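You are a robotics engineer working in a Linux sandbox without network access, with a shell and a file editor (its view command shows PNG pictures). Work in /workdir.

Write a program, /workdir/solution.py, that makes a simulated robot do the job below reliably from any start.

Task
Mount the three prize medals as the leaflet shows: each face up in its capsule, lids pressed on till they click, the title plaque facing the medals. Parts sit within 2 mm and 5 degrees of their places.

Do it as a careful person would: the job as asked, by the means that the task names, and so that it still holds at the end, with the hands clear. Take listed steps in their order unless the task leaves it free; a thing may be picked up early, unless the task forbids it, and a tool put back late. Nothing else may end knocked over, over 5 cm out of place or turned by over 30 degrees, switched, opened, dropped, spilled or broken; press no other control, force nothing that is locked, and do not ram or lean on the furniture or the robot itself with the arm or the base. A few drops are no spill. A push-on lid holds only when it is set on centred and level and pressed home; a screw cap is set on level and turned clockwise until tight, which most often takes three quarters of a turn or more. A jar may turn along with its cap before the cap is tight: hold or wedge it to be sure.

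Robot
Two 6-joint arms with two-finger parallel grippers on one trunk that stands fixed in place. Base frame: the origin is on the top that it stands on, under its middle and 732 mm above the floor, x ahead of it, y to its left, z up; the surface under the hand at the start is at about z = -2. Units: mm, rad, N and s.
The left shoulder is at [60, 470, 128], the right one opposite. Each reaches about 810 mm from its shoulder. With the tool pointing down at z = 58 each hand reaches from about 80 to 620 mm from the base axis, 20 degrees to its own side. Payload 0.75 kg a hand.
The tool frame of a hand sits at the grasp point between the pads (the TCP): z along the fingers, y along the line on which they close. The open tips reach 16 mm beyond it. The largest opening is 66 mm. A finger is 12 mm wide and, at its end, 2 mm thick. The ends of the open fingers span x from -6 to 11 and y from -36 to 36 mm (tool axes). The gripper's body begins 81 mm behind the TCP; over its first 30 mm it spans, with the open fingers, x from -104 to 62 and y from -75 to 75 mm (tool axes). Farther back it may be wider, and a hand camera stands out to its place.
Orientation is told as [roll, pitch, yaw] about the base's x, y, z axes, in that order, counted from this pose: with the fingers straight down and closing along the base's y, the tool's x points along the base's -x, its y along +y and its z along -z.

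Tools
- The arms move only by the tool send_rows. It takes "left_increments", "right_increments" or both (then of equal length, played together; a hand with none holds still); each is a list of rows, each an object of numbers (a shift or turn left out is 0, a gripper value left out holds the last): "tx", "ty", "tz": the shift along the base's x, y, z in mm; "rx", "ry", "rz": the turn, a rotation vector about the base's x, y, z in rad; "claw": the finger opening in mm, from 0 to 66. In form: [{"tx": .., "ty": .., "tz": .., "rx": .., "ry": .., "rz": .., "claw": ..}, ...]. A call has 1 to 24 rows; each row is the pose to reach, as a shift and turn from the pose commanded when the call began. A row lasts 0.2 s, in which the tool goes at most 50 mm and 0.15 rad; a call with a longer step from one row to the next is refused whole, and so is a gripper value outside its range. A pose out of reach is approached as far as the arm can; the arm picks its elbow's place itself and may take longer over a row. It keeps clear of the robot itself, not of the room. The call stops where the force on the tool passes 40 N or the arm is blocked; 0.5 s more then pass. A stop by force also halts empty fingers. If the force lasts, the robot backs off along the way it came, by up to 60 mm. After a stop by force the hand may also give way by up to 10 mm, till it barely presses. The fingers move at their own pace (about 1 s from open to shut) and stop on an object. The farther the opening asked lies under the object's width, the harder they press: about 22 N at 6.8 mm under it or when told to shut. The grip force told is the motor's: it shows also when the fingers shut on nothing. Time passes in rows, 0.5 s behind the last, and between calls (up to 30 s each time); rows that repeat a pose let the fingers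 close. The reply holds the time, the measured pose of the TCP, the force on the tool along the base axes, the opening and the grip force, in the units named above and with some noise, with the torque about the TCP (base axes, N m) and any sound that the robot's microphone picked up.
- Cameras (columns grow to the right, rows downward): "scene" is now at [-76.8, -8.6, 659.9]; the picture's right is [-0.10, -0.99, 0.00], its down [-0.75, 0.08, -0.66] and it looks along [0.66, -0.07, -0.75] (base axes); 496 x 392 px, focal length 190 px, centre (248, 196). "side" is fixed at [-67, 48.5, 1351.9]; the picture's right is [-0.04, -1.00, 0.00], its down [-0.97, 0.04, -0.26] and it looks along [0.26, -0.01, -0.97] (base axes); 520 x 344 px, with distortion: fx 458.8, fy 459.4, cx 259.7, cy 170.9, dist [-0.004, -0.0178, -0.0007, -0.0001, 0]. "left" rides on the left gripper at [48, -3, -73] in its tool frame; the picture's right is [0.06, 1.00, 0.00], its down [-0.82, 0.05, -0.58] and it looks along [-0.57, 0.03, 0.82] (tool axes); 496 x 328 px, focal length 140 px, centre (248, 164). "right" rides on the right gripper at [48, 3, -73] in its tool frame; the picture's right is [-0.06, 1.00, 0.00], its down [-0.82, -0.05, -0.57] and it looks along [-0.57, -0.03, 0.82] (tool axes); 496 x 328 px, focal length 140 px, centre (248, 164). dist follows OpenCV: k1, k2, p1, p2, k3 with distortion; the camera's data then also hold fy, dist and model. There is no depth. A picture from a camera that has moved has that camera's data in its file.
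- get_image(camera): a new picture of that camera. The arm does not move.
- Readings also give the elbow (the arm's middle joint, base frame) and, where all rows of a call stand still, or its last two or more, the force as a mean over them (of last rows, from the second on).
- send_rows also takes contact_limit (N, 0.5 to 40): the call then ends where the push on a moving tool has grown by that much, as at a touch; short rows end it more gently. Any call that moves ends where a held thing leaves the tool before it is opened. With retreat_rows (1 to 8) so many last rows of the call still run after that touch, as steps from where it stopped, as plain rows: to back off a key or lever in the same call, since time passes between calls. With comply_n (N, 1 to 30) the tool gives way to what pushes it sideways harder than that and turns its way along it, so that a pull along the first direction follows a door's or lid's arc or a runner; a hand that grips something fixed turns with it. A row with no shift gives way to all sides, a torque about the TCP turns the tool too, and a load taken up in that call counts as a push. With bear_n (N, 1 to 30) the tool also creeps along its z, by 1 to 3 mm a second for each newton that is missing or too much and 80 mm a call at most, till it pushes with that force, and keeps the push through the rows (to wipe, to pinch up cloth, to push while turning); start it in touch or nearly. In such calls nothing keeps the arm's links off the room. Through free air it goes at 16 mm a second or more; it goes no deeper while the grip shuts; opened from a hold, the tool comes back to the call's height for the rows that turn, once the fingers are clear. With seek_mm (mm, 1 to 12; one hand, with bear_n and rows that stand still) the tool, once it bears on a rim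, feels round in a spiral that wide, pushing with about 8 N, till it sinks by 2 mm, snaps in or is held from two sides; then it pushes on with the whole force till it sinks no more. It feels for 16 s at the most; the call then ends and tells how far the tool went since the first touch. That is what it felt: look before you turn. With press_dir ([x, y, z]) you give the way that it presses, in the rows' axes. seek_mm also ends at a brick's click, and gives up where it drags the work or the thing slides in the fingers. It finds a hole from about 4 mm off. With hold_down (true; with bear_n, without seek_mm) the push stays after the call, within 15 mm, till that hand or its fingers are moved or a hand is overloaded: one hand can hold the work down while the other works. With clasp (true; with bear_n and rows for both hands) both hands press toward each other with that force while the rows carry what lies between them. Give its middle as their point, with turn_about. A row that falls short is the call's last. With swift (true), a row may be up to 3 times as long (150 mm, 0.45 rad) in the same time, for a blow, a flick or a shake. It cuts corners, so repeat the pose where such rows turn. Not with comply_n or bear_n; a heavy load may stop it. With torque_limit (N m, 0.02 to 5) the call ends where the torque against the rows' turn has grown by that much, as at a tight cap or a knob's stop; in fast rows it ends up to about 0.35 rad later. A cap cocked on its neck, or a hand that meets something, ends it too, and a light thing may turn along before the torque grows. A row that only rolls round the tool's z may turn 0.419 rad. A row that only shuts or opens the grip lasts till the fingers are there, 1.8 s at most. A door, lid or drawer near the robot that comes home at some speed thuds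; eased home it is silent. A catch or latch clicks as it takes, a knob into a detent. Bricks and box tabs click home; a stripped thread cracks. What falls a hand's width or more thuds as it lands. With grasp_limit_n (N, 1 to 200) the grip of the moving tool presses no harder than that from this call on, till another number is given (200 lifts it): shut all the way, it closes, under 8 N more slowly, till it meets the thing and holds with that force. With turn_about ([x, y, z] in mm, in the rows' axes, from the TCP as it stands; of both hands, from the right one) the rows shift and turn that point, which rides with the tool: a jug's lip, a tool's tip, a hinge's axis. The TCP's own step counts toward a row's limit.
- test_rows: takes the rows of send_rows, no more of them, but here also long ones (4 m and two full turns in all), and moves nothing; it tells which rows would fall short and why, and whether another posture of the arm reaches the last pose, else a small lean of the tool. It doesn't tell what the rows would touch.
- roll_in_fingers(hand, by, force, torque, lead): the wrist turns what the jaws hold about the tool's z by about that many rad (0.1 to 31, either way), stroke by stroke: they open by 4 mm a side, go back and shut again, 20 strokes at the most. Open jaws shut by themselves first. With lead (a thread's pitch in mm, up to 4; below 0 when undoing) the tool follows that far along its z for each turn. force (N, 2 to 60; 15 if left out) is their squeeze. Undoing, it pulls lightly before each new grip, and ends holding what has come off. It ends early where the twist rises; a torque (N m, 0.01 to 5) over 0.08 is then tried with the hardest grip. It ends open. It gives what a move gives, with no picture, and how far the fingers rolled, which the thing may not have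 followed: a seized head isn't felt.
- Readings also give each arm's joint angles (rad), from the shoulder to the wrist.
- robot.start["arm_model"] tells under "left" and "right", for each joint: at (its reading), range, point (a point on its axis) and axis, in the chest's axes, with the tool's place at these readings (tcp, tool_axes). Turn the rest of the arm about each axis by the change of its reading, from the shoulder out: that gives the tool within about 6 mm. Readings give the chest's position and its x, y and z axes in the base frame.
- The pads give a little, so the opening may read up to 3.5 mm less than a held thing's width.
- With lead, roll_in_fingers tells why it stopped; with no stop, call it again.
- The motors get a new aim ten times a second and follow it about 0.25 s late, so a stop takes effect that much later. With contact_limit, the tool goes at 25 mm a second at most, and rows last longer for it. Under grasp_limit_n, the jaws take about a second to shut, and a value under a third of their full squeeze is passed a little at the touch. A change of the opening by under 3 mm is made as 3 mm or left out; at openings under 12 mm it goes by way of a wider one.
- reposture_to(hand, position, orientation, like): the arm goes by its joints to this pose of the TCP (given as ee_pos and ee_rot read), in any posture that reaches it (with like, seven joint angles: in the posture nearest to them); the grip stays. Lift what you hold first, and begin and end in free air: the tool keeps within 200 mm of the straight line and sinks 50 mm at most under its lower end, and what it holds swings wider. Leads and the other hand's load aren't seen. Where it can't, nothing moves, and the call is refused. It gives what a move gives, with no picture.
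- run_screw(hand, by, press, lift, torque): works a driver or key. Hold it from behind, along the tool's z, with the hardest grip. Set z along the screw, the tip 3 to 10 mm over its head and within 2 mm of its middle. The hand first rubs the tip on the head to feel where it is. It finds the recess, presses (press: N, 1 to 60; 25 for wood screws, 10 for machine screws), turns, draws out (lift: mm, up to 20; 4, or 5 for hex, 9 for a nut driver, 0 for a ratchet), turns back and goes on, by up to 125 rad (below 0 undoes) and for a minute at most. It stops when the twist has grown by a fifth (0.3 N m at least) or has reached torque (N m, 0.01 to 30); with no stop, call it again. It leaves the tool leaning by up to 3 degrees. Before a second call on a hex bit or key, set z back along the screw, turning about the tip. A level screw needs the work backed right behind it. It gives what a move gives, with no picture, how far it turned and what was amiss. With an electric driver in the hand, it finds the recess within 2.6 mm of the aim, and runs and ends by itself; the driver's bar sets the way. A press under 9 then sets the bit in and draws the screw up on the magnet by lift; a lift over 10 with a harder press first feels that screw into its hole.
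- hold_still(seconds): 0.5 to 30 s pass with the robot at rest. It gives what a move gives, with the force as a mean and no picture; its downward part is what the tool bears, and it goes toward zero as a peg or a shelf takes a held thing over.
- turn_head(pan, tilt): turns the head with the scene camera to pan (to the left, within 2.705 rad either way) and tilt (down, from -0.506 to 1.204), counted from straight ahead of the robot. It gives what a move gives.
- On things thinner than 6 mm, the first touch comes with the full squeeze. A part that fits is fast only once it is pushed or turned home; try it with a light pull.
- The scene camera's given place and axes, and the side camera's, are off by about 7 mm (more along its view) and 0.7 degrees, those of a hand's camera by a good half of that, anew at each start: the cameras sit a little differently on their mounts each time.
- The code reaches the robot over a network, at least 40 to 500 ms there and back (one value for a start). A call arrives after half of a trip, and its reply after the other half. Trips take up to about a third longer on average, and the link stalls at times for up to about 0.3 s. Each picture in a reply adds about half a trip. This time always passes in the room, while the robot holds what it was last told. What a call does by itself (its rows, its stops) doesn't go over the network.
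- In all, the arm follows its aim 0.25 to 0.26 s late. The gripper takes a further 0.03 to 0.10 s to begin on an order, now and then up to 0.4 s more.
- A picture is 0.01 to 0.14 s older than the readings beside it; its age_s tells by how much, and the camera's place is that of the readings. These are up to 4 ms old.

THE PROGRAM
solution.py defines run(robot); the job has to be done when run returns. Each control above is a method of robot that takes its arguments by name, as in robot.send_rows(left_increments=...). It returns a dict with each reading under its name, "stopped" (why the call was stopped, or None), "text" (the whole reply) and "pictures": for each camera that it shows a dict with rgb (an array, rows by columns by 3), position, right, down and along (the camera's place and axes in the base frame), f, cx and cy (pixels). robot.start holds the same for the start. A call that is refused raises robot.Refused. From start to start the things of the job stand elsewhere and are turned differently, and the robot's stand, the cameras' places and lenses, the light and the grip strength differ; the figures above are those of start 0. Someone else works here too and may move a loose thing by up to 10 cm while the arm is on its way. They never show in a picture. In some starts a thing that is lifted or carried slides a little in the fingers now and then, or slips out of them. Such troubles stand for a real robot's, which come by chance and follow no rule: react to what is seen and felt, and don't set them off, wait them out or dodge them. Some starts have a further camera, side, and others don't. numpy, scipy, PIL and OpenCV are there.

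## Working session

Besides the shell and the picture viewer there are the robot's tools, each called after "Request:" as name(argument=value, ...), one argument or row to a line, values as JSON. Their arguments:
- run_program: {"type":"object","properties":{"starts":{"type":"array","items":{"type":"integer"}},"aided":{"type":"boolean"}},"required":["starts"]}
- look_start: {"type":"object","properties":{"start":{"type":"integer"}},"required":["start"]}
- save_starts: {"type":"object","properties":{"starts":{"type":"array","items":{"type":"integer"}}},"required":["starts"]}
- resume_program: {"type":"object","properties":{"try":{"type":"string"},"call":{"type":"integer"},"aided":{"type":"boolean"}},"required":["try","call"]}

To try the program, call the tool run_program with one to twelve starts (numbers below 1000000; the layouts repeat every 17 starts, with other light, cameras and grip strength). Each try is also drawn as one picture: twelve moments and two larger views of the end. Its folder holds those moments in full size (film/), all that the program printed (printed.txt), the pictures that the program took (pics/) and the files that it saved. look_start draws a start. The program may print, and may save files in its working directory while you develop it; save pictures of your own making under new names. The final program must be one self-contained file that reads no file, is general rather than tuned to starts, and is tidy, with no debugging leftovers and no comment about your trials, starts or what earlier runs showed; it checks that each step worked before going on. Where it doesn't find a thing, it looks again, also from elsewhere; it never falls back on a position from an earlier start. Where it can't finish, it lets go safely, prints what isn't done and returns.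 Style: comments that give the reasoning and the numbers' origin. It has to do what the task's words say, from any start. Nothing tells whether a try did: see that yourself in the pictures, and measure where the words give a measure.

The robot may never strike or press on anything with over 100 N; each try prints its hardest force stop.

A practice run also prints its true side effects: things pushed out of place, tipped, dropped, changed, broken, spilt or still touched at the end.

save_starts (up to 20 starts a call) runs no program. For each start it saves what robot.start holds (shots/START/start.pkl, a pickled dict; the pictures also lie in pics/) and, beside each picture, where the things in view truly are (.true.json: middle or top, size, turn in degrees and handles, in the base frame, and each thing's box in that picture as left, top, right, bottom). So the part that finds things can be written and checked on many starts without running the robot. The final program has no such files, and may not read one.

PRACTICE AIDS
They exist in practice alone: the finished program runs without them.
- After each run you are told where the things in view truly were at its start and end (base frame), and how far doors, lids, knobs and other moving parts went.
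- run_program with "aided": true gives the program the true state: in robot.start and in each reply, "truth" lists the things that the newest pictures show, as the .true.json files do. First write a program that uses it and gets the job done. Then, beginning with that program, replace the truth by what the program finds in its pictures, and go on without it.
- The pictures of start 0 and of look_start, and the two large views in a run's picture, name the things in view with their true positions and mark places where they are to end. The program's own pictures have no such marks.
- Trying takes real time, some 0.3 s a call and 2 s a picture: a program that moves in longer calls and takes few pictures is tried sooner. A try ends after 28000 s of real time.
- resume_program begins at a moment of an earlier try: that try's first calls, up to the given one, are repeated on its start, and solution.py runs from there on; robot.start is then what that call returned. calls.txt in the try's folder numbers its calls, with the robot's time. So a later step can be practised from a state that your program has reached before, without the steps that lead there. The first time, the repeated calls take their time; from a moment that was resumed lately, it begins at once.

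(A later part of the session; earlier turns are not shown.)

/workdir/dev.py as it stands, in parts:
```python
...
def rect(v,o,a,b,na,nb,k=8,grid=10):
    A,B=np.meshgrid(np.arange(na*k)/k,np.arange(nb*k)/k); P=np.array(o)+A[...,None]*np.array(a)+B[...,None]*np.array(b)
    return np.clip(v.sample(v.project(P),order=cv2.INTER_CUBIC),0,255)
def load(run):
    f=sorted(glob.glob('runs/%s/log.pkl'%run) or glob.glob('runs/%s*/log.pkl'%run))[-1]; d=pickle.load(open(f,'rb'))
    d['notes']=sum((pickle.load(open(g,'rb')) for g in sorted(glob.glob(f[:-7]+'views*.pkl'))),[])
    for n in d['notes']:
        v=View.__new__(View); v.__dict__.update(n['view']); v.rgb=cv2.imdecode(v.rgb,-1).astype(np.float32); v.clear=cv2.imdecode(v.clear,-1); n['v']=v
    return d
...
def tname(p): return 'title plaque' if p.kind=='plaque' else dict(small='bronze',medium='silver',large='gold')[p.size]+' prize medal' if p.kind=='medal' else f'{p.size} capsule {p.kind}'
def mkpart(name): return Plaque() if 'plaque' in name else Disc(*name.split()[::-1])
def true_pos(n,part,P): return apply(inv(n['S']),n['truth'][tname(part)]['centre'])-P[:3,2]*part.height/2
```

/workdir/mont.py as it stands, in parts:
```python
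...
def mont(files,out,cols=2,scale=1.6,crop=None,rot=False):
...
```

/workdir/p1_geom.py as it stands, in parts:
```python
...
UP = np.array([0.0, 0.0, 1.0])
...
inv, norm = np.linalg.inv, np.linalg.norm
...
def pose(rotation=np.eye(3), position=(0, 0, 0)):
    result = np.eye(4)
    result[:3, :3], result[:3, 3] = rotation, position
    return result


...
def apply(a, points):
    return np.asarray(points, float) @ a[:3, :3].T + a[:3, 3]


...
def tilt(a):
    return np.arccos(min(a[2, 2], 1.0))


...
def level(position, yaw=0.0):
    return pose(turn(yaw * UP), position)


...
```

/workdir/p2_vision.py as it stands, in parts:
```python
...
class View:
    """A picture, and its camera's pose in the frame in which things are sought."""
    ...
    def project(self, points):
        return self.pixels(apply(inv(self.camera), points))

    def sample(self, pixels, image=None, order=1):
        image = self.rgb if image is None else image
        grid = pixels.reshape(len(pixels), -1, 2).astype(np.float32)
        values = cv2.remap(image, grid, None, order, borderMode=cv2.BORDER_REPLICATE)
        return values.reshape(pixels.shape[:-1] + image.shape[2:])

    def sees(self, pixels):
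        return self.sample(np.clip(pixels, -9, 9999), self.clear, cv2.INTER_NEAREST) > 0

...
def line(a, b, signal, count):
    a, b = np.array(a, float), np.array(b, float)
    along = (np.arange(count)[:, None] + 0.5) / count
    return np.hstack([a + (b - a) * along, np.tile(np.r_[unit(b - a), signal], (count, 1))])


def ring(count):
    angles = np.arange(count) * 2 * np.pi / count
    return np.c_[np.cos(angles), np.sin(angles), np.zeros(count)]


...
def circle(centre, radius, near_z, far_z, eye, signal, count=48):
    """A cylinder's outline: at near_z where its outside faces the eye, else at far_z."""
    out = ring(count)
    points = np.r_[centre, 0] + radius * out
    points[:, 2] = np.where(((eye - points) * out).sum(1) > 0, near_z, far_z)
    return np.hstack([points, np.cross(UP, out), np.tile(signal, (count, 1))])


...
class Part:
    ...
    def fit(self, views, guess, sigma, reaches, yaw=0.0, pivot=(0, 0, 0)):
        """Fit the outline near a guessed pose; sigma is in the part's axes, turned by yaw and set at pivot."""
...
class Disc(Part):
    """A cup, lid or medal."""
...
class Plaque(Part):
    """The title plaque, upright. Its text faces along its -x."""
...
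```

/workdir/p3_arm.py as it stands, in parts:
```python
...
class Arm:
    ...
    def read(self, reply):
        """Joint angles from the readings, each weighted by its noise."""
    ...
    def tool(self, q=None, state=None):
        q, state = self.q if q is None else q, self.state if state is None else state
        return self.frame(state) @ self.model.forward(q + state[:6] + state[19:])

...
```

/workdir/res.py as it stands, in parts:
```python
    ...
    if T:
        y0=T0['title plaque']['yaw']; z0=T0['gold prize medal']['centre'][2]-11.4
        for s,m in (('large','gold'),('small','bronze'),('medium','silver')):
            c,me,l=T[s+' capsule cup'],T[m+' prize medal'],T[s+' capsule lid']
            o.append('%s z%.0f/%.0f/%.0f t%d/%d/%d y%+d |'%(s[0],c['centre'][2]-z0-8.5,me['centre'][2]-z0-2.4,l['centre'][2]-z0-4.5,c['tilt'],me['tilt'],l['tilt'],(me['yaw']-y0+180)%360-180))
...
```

View /workdir/v/a.png

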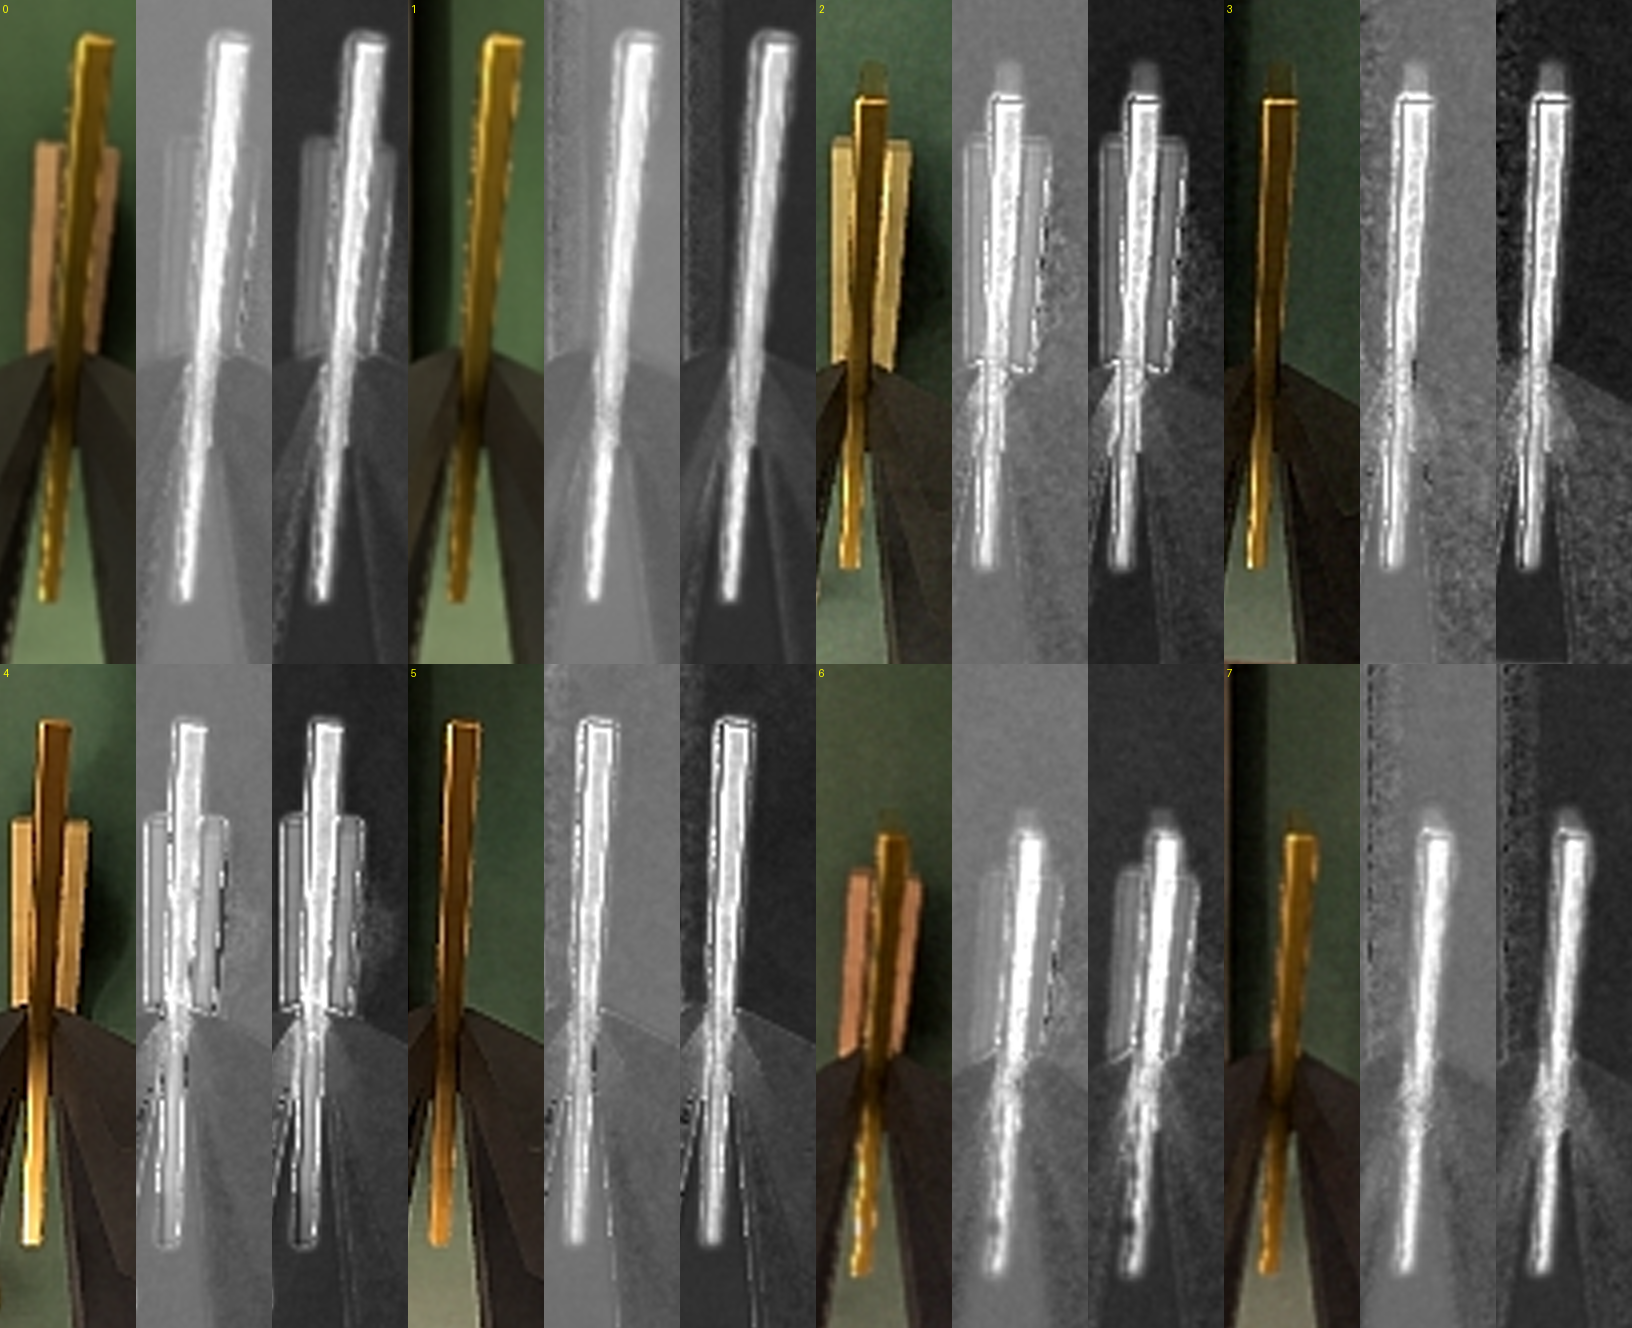

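```bash
cd /workdir && cat > t2.py <<'E'
exec(open('dev.py').read())
np.set_printoptions(precision=1)
GOLD=(1,0,-1)
def top(self,eye):
    x,y,z=self.HALF*(1,1,2)
    return np.vstack([line((-s*x/2,-s*y,z),(s*x/2,-s*y,z),GOLD,8) for s in(1,-1)]+[line((s*x,-s*y,z),(s*x,s*y,z),GOLD,16) for s in(1,-1)])
Plaque.outline=top
for s in range(4):
    d=load('019_start%d'%s); P=Plaque(); print('start',s)
    for n in d['notes']:
        v=n['v']; G=n['poses']['title plaque']
        if n['tag']=='survey' and v.sees(v.project(np.array([[133,215,32.]])))[0] and v.camera[1,3]>0:
            f=P.fit([v],level((134,213,0)),(4,4,*P.LOOSE),(3,2,2)); print(' sv',f.pose[:2,3],'%.2f'%f.share,end='')
        if G is None: continue
        if n['tag'] in('measure','pre') and norm(v.tool[:2,3]-(133,215))<15 and norm(G[:2,3]-(133,215))<15:
            f=P.fit([v],G,(4,4,*P.LOOSE),(8,4,2,2)); print('\n ',n['n'],n['tag'],f.pose[:3,3]-true_pos(n,P,f.pose),'%.2f'%f.share,end='')
        if n['tag']=='held' and n['held'][0][0]=='title plaque':
            f=P.fit([v],G,(4,0.3,.5,.006,.15,.004),(12,6,3,2,2),n['held'][0][2],UP*26); print('\n ',n['n'],n['tag'],f.pose[:3,3]-true_pos(n,P,f.pose),'t %.1f'%(tilt(f.pose)*57.3),n['truth']['title plaque']['tilt'],'%.2f'%f.share,end='')
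    print()
E
python3 t2.py
```

```text
start 0
 sv [136.4 214.6] 0.56 sv [134.2 214.1] 0.68 sv [132.5 212.9] 0.58 sv [132.6 214.1] 0.73 sv [134.1 216.4] 0.65
  425 measure [-0.4 -1.7 -0.7] 0.60
  428 measure [-0.4 -1.9 -0.4] 0.40
  430 pre [ 0.5 -2.1 -0.4] 0.56
  434 held [-1.9 -2.6  0. ] t 1.5 0 0.80
  436 held [-0.8 -1.7 -0.9] t 13.3 5 0.88
  452 held [ 0.8 -2.5 -1. ] t 9.6 4 0.72
  462 held [ 1.4 -0.3 -4.8] t 21.2 2 0.73
  474 held [ 1.1  0.7 -5.4] t 18.6 1 0.61
  476 held [ 0.8  1.3 -6.8] t 16.8 1 0.68
start 1
 sv [134.1 213.2] 0.58 sv [132.8 213.3] 0.67 sv [133.5 213.8] 0.67 sv [133.3 214.5] 0.77 sv [132.8 213.5] 0.69
  400 measure [-0.1 -0.3 -0.7] 0.79
  403 measure [ 0.1 -5.  -0.4] 0.35
  405 pre [ 0.3 -4.3 -0.5] 0.44
  409 held [-1.3 -9.9 -3.7] t 2.7 0 0.76
  411 held [  0.1 -11.2  -2.2] t 6.2 8 0.74
start 2
 sv [132.7 217.1] 0.46 sv [132.7 211.6] 0.62 sv [133.3 213. ] 0.86 sv [133.3 214.9] 0.81 sv [132.4 214. ] 0.65
  379 measure [-0.  -0.5  0.8] 0.58
  382 measure [ 0.8 -0.4  0.5] 0.60
  384 pre [ 0.9 -0.5  0.6] 0.62
  402 measure [-1.2 -3.8  0.2] 0.60
  405 measure [-0.4 -3.3  0.3] 0.60
  407 pre [-0.4 -2.8  0.4] 0.67
  411 held [-0.9 -1.4  1. ] t 3.4 0 0.92
  413 held [-1.1 -0.9  1.4] t 8.5 12 0.92
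  429 held [-1.  -3.3 -3. ] t 4.8 6 0.92
  439 held [ -0.9 -13.1  -3.2] t 21.6 5 0.67
start 3
 sv [135.3 213. ] 0.56 sv [133.3 212.4] 0.71 sv [131.8 213. ] 0.45 sv [132.7 214.9] 0.73 sv [132.5 215. ] 0.67
  419 measure [-0.3 -0.4 -0.9] 0.67
  422 measure [-0.3 -0.2 -0.6] 0.65
  427 measure [-0.4 -0.5 -0.5] 0.65
  430 measure [-0.  -0.6 -0.5] 0.65
  432 pre [-0.1 -0.8 -0.8] 0.60
  434 pre [ 0.1 -0.5 -0.8] 0.56
  438 held [-1.7 -1.3 -0.9] t 1.3 1 0.74
  440 held [-0.4 -0.6  0.5] t 4.7 5 0.87
```

```bash
cd /workdir && cat > t2.py <<'E'
exec(open('dev.py').read())
np.set_printoptions(precision=1)
GOLD=(1,0,-1); ims=[]
for s in range(4):
    d=load('019_start%d'%s); P=Plaque(); k=0
    for n in d['notes']:
        v=n['v']; G=n['poses']['title plaque']
        if G is None: continue
        if n['tag'] in('measure','pre','held') and norm(v.tool[:2,3]-(133,215))<15 and norm(G[:2,3]-(133,215))<15:
            T=level(true_pos(n,P,np.eye(4))); T[0,3]=G[0,3]
            im=rect(v,apply(T,(-6,-60,32)),(0,1,0),(1,0,0),120,12,6).astype(np.uint8).copy()
            for y in (-44.5,44.5): cv2.line(im,(int((60+y)*6),0),(int((60+y)*6),14),(255,255,255))
            cv2.putText(im,'%d %d %s'%(s,n['n'],n['tag']),(300,12),0,.4,(255,255,255)); ims.append(im)
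mont(ims,'v/a.png',2,1)
E
python3 t2.py
```

```text
(no output)
```

View /workdir/v/a.png

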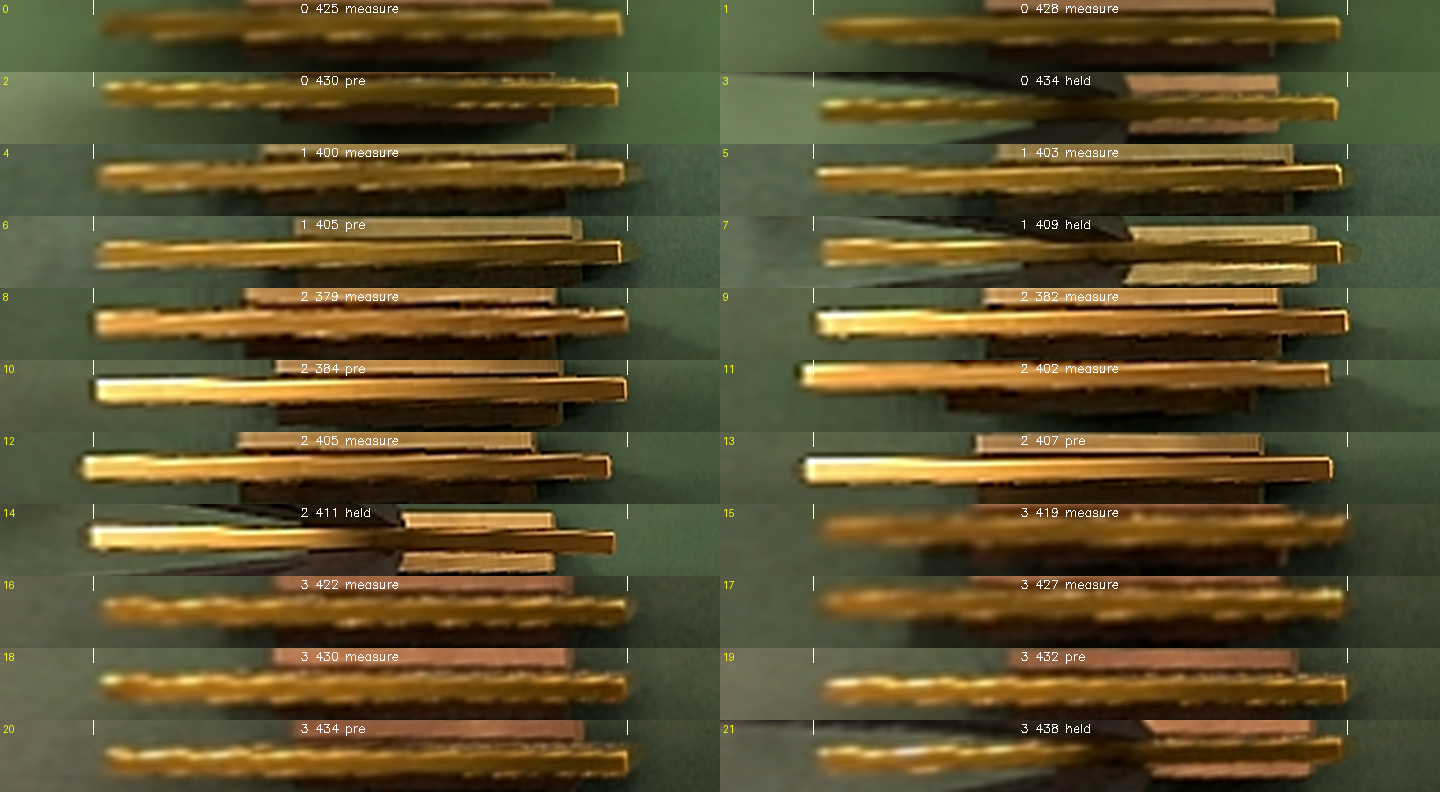

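```bash
cd /workdir
cat > t2.py <<'E'
exec(open('dev.py').read())
ims=[]; D=[]
for s in range(4):
    d=load('019_start%d'%s)
    for n in d['notes']:
        if n['tag']=='face':
            P=mkpart(n['name']); ref=[m for m in d['notes'] if m['tag']=='measure' and m['name']==n['name']][1]
            y=n['truth'][tname(P)]['yaw']-ref['truth'][tname(P)]['yaw']
            D.append((s,n['name'],ref['v'],ref['fit'],n['v'],n['poses'][n['name']],y))
            for v,G in ((ref['v'],ref['fit']),(n['v'],n['poses'][n['name']])):
                R=P.radius*1.15; im=rect(v,G[:3,3]+(R,R,4.5),(0,-R/13,0),(-R/13,0,0),26,26,10).astype(np.uint8).copy()
                cv2.putText(im,'%d y%d'%(s,y),(20,12),0,.4,(255,255,255)); ims.append(im)
mont(ims,'v/a.png',6,1)
pickle.dump([[x.__dict__ if isinstance(x,View) else x for x in r] for r in D],open('faces.pkl','wb'))
E
python3 t2.py
```

```text
(no output)
```

View /workdir/v/a.png

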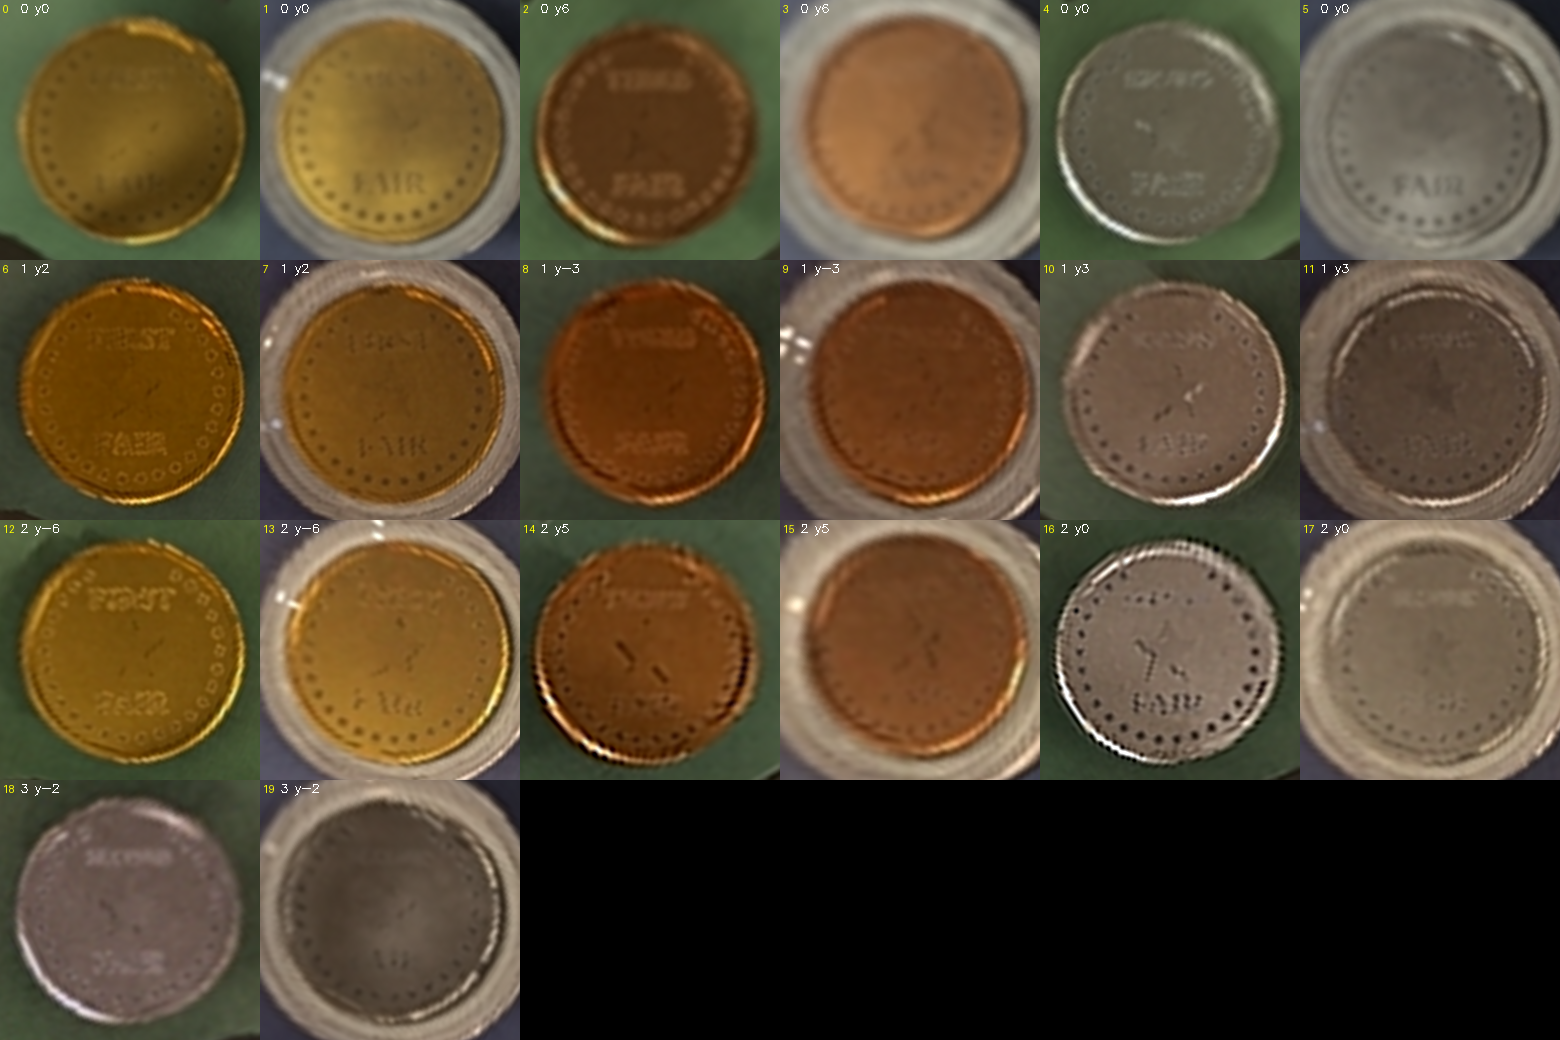

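```bash
cd /workdir && cat > fa.py <<'E'
exec(open('dev.py').read())
from scipy.ndimage import gaussian_filter as gf
OUT=[]
for s in range(4):
    d=load('019_start%d'%s); y0=d['notes'][0]['truth']['gold prize medal']['yaw']
    for n in d['notes']:
        v=n['v']
        if n['S'] is None or not v.located: continue
        for size in ('large','medium','small'):
            P=Disc('medal',size); t=n['truth'][tname(P)]; G=n['poses'][P.name]
            if G is None or t['tilt']>1 or (n['held'] and n['held'][0][0]==P.name): continue
            p=true_pos(n,P,np.eye(4))
            if norm(p-G[:3,3])>3: continue
            p=G[:3,3]
            if norm(v.camera[:3,3]-p)>150 or not v.sees(v.project(p+ring(12)*P.radius+UP*5)).all(): continue
            f=P.fit([v],level(p),(1.5,1.5,.1,.001,.001,.001),(3,2,2))
            if f.share<.6: continue
            G=level(f.pose[:3,3],np.radians(t['yaw']-y0)); R=P.radius
            im=rect(v,apply(G,(R,R,4.5)),-G[:3,1]*R/8,-G[:3,0]*R/8,16,16,10)
            OUT.append(dict(s=s,n=n['n'],size=size,im=im,rel=apply(inv(v.tool),p+UP*5),z=p[2],lid=n['truth'][size+' capsule lid']['centre'][2]>t['centre'][2],yaw=t['yaw']-y0,view=dict(n['view']),p=p))
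pickle.dump(OUT,open('faces.pkl','wb')); print(len(OUT))
ims=[]
for size in ('large','medium','small'):
    H=[]
    for o in OUT:
        if o['size']!=size: continue
        g=np.log(o['im'].sum(2)+30); o['h']=gf(g,1)-gf(g,6); H.append(o)
    H.sort(key=lambda o:-o['im'][40:120,40:120].mean()); H=H[:len(H)//2]
    A=np.mean([o['h'] for o in H],0)
    M=(np.hypot(*np.mgrid[-80:80,-80:80])<70)
    for it in range(3):
        W=[]
        for o in H:
            best=max(((cv2.minMaxLoc(cv2.matchTemplate(np.pad(r:=cv2.warpAffine(o['h'],cv2.getRotationMatrix2D((80,80),a,1),(160,160)),5).astype('f4'),(A*M).astype('f4'),cv2.TM_CCORR))[1::2],a) for a in(-1,-.5,0,.5,1)))
            (c,(x,y)),a=best; Q=cv2.getRotationMatrix2D((80,80),a,1); Q[:,2]-=(x-5,y-5); W.append((max(c,0)**2,cv2.warpAffine(o['h'],Q,(160,160))))
        A=sum(c*w for c,w in W)/sum(c for c,w in W)
    np.save('face_%s.npy'%size,A); print(size,len(H))
    ims.append(np.repeat(cv2.resize(np.clip(128+A*1200,0,255).astype(np.uint8),None,fx=3,fy=3,interpolation=cv2.INTER_CUBIC)[...,None],3,2))
mont(ims,'v/a.png',3,1)
E
python3 fa.py; ls -la faces.pkl
```

```text
33
large 8
medium 3
small 5
-rw-r--r-- 1 agent agent 17832403 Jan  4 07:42 faces.pkl
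```

View /workdir/v/a.png

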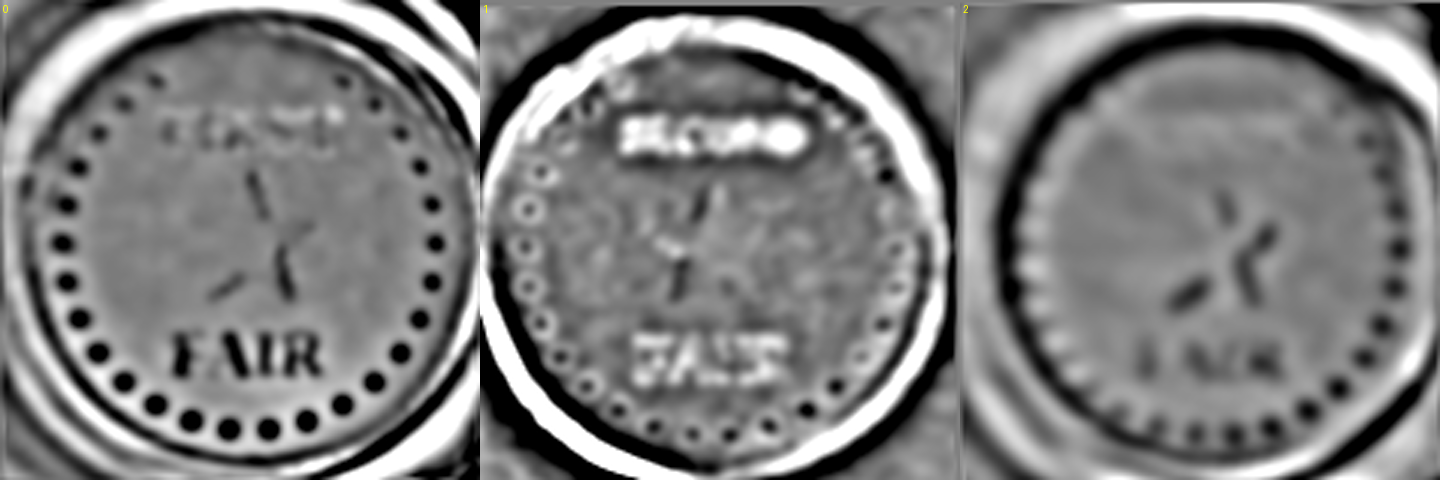

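```bash
cd /workdir && cat > fb.py <<'E'
exec(open('dev.py').read())
import time
O=pickle.load(open('faces.pkl','rb'))
def band(im,a=.8,b=3): return cv2.GaussianBlur(im,None,a)-cv2.GaussianBlur(im,None,b)
def stamp(word,letters):
    im=np.zeros((400,400),np.float32)
    for a in np.radians(np.arange(30,331,12)): cv2.circle(im,(int(round(199.5+156*np.sin(a))),int(round(199.5-156*np.cos(a)))),9,1,-1)
    for w,row,width,height in ((word,106,154,{'FIRST':38,'SECOND':28,'THIRD':34}[word]),('FAIR',295,126,38)):
        t=cv2.putText(np.zeros((80,400),np.uint8),w,(5,60),cv2.FONT_HERSHEY_TRIPLEX,2,255,5); x,y,W,H=cv2.boundingRect(t)
        t=cv2.resize(t[y:y+H,x:x+W],(width,height))/255
        im[row-height//2:row+height//2,200-width//2:200+width//2]=t*letters+(1-letters)*.5
    im=cv2.resize(im,(80,80),interpolation=cv2.INTER_AREA); im=band(im)*(np.hypot(*np.mgrid[-39.5:40,-39.5:40])<34)
    T=np.array([cv2.warpAffine(im,cv2.getRotationMatrix2D((39.5,39.5),a,1),(80,80),flags=cv2.INTER_CUBIC) for a in range(360)])
    T-=T.mean(0); return T/norm(T,axis=(1,2),keepdims=True)
W=dict(large='FIRST',medium='SECOND',small='THIRD')
S={(k,l):stamp(W[k],l) for k in W for l in(0,1)}
def score(v,p,R,T):
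    g=np.mgrid[43.5:-44:-1,43.5:-44:-1,0:1].reshape(3,88,88).transpose(1,2,0)*R/40+p+UP*4.5
    im=band(np.log(v.sample(v.project(g),order=cv2.INTER_CUBIC).sum(2)+30)); s=im[24:64,24:64].std(); im=np.tanh(im/s/3)*3
    w=np.lib.stride_tricks.sliding_window_view(im,(80,80)).reshape(-1,6400)
    return (-w@T.reshape(360,-1).T).max(0)/60
for o in O:
    v=View.__new__(View); v.__dict__.update(o['view']); v.rgb=cv2.imdecode(v.rgb,-1).astype(np.float32); out=[]
    for l in (0,1):
        c=score(v,o['p'],Disc('medal',o['size']).radius,S[o['size'],l]); a=c.argmax(); c2=np.roll(c,-a)[6:-5].max()
        out.append('%4d %.2f %.2f'%((a+180)%360-180-o['yaw'],c[a],c2))
    print(o['s'],o['n'],o['size'][0],'lid' if o['lid'] else '   ',o['rel'].round(),*out,sep='  ')
E
python3 fb.py
```

```text
0  192  m       [11. -1. 72.]  -102 0.22 0.21  -102 0.22 0.19
0  305  l  lid  [-2.  1. 16.]     0 0.65 0.58     0 0.62 0.51
0  307  l  lid  [-2.  0. 19.]     0 0.62 0.56     1 0.61 0.48
0  309  l  lid  [-2. -0. 20.]     0 0.67 0.59     0 0.66 0.50
0  313  l  lid  [-2. -0.  8.]     0 0.56 0.49     0 0.58 0.42
0  329  l  lid  [ 6.  1. 25.]     0 0.62 0.55     1 0.62 0.47
0  348  s  lid  [ 4.  0. 21.]     0 0.33 0.32     0 0.31 0.26
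0  350  s  lid  [ 4. -1. 24.]    23 0.21 0.21     0 0.20 0.20
0  352  s  lid  [ 5. -0. 26.]   -12 0.23 0.22     0 0.21 0.20
0  356  s  lid  [ 3. -0. 14.]    83 0.27 0.26    83 0.25 0.25
0  383  s  lid  [11.  0. 33.]   -12 0.31 0.31     1 0.29 0.28
1  167  l       [ 4.  1. 21.]   139 0.18 0.18   140 0.17 0.16
1  169  l       [ 3.  1. 12.]  -104 0.28 0.27  -116 0.25 0.23
1  226  m       [15. -0. 73.]    81 0.28 0.27    81 0.27 0.26
1  317  l  lid  [ 4. -0. 30.]     0 0.49 0.45     0 0.52 0.40
1  336  s  lid  [ 3.  0. 25.]   109 0.19 0.17   110 0.18 0.16
1  340  s  lid  [ 3. -0. 14.]    81 0.22 0.21    75 0.20 0.20
1  356  s  lid  [ 2.  0. 27.]    81 0.28 0.25    81 0.26 0.23
2  142  l       [ 5.  1. 21.]   112 0.23 0.22   112 0.20 0.19
2  144  l       [ 3. -0. 13.]    69 0.26 0.25   -32 0.23 0.22
2  277  l  lid  [ 6.  1. 26.]    23 0.44 0.44    -1 0.40 0.40
2  279  l  lid  [ 4. -1. 24.]   -37 0.41 0.40     0 0.37 0.36
2  281  l  lid  [ 6. -0. 24.]   -48 0.40 0.39     0 0.40 0.36
2  300  l  lid  [ 1.  1. 29.]   -13 0.38 0.38     0 0.35 0.34
2  322  s  lid  [ 2.  0. 15.]   -11 0.26 0.26   -23 0.24 0.24
2  337  s  lid  [ 6. -0. 27.]   -12 0.33 0.32   -36 0.29 0.28
3  232  l       [ 6.  2. 20.]   112 0.13 0.12   123 0.12 0.12
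3  248  l       [ 4.  0. 19.]   108 0.29 0.28   108 0.26 0.24
3  268  l       [ 6.  1. 21.]  -108 0.21 0.19   -71 0.18 0.18
3  340  m       [ 4. -1. 20.]   -20 0.18 0.16   -20 0.16 0.16
3  342  m       [ 4.  1. 11.]   -70 0.16 0.16   -68 0.15 0.15
3  344  m       [ 3. -1. 11.]   -46 0.18 0.18   -34 0.17 0.17
3  346  m       [ 2. -1. 12.]   -84 0.21 0.21   -84 0.19 0.18
```

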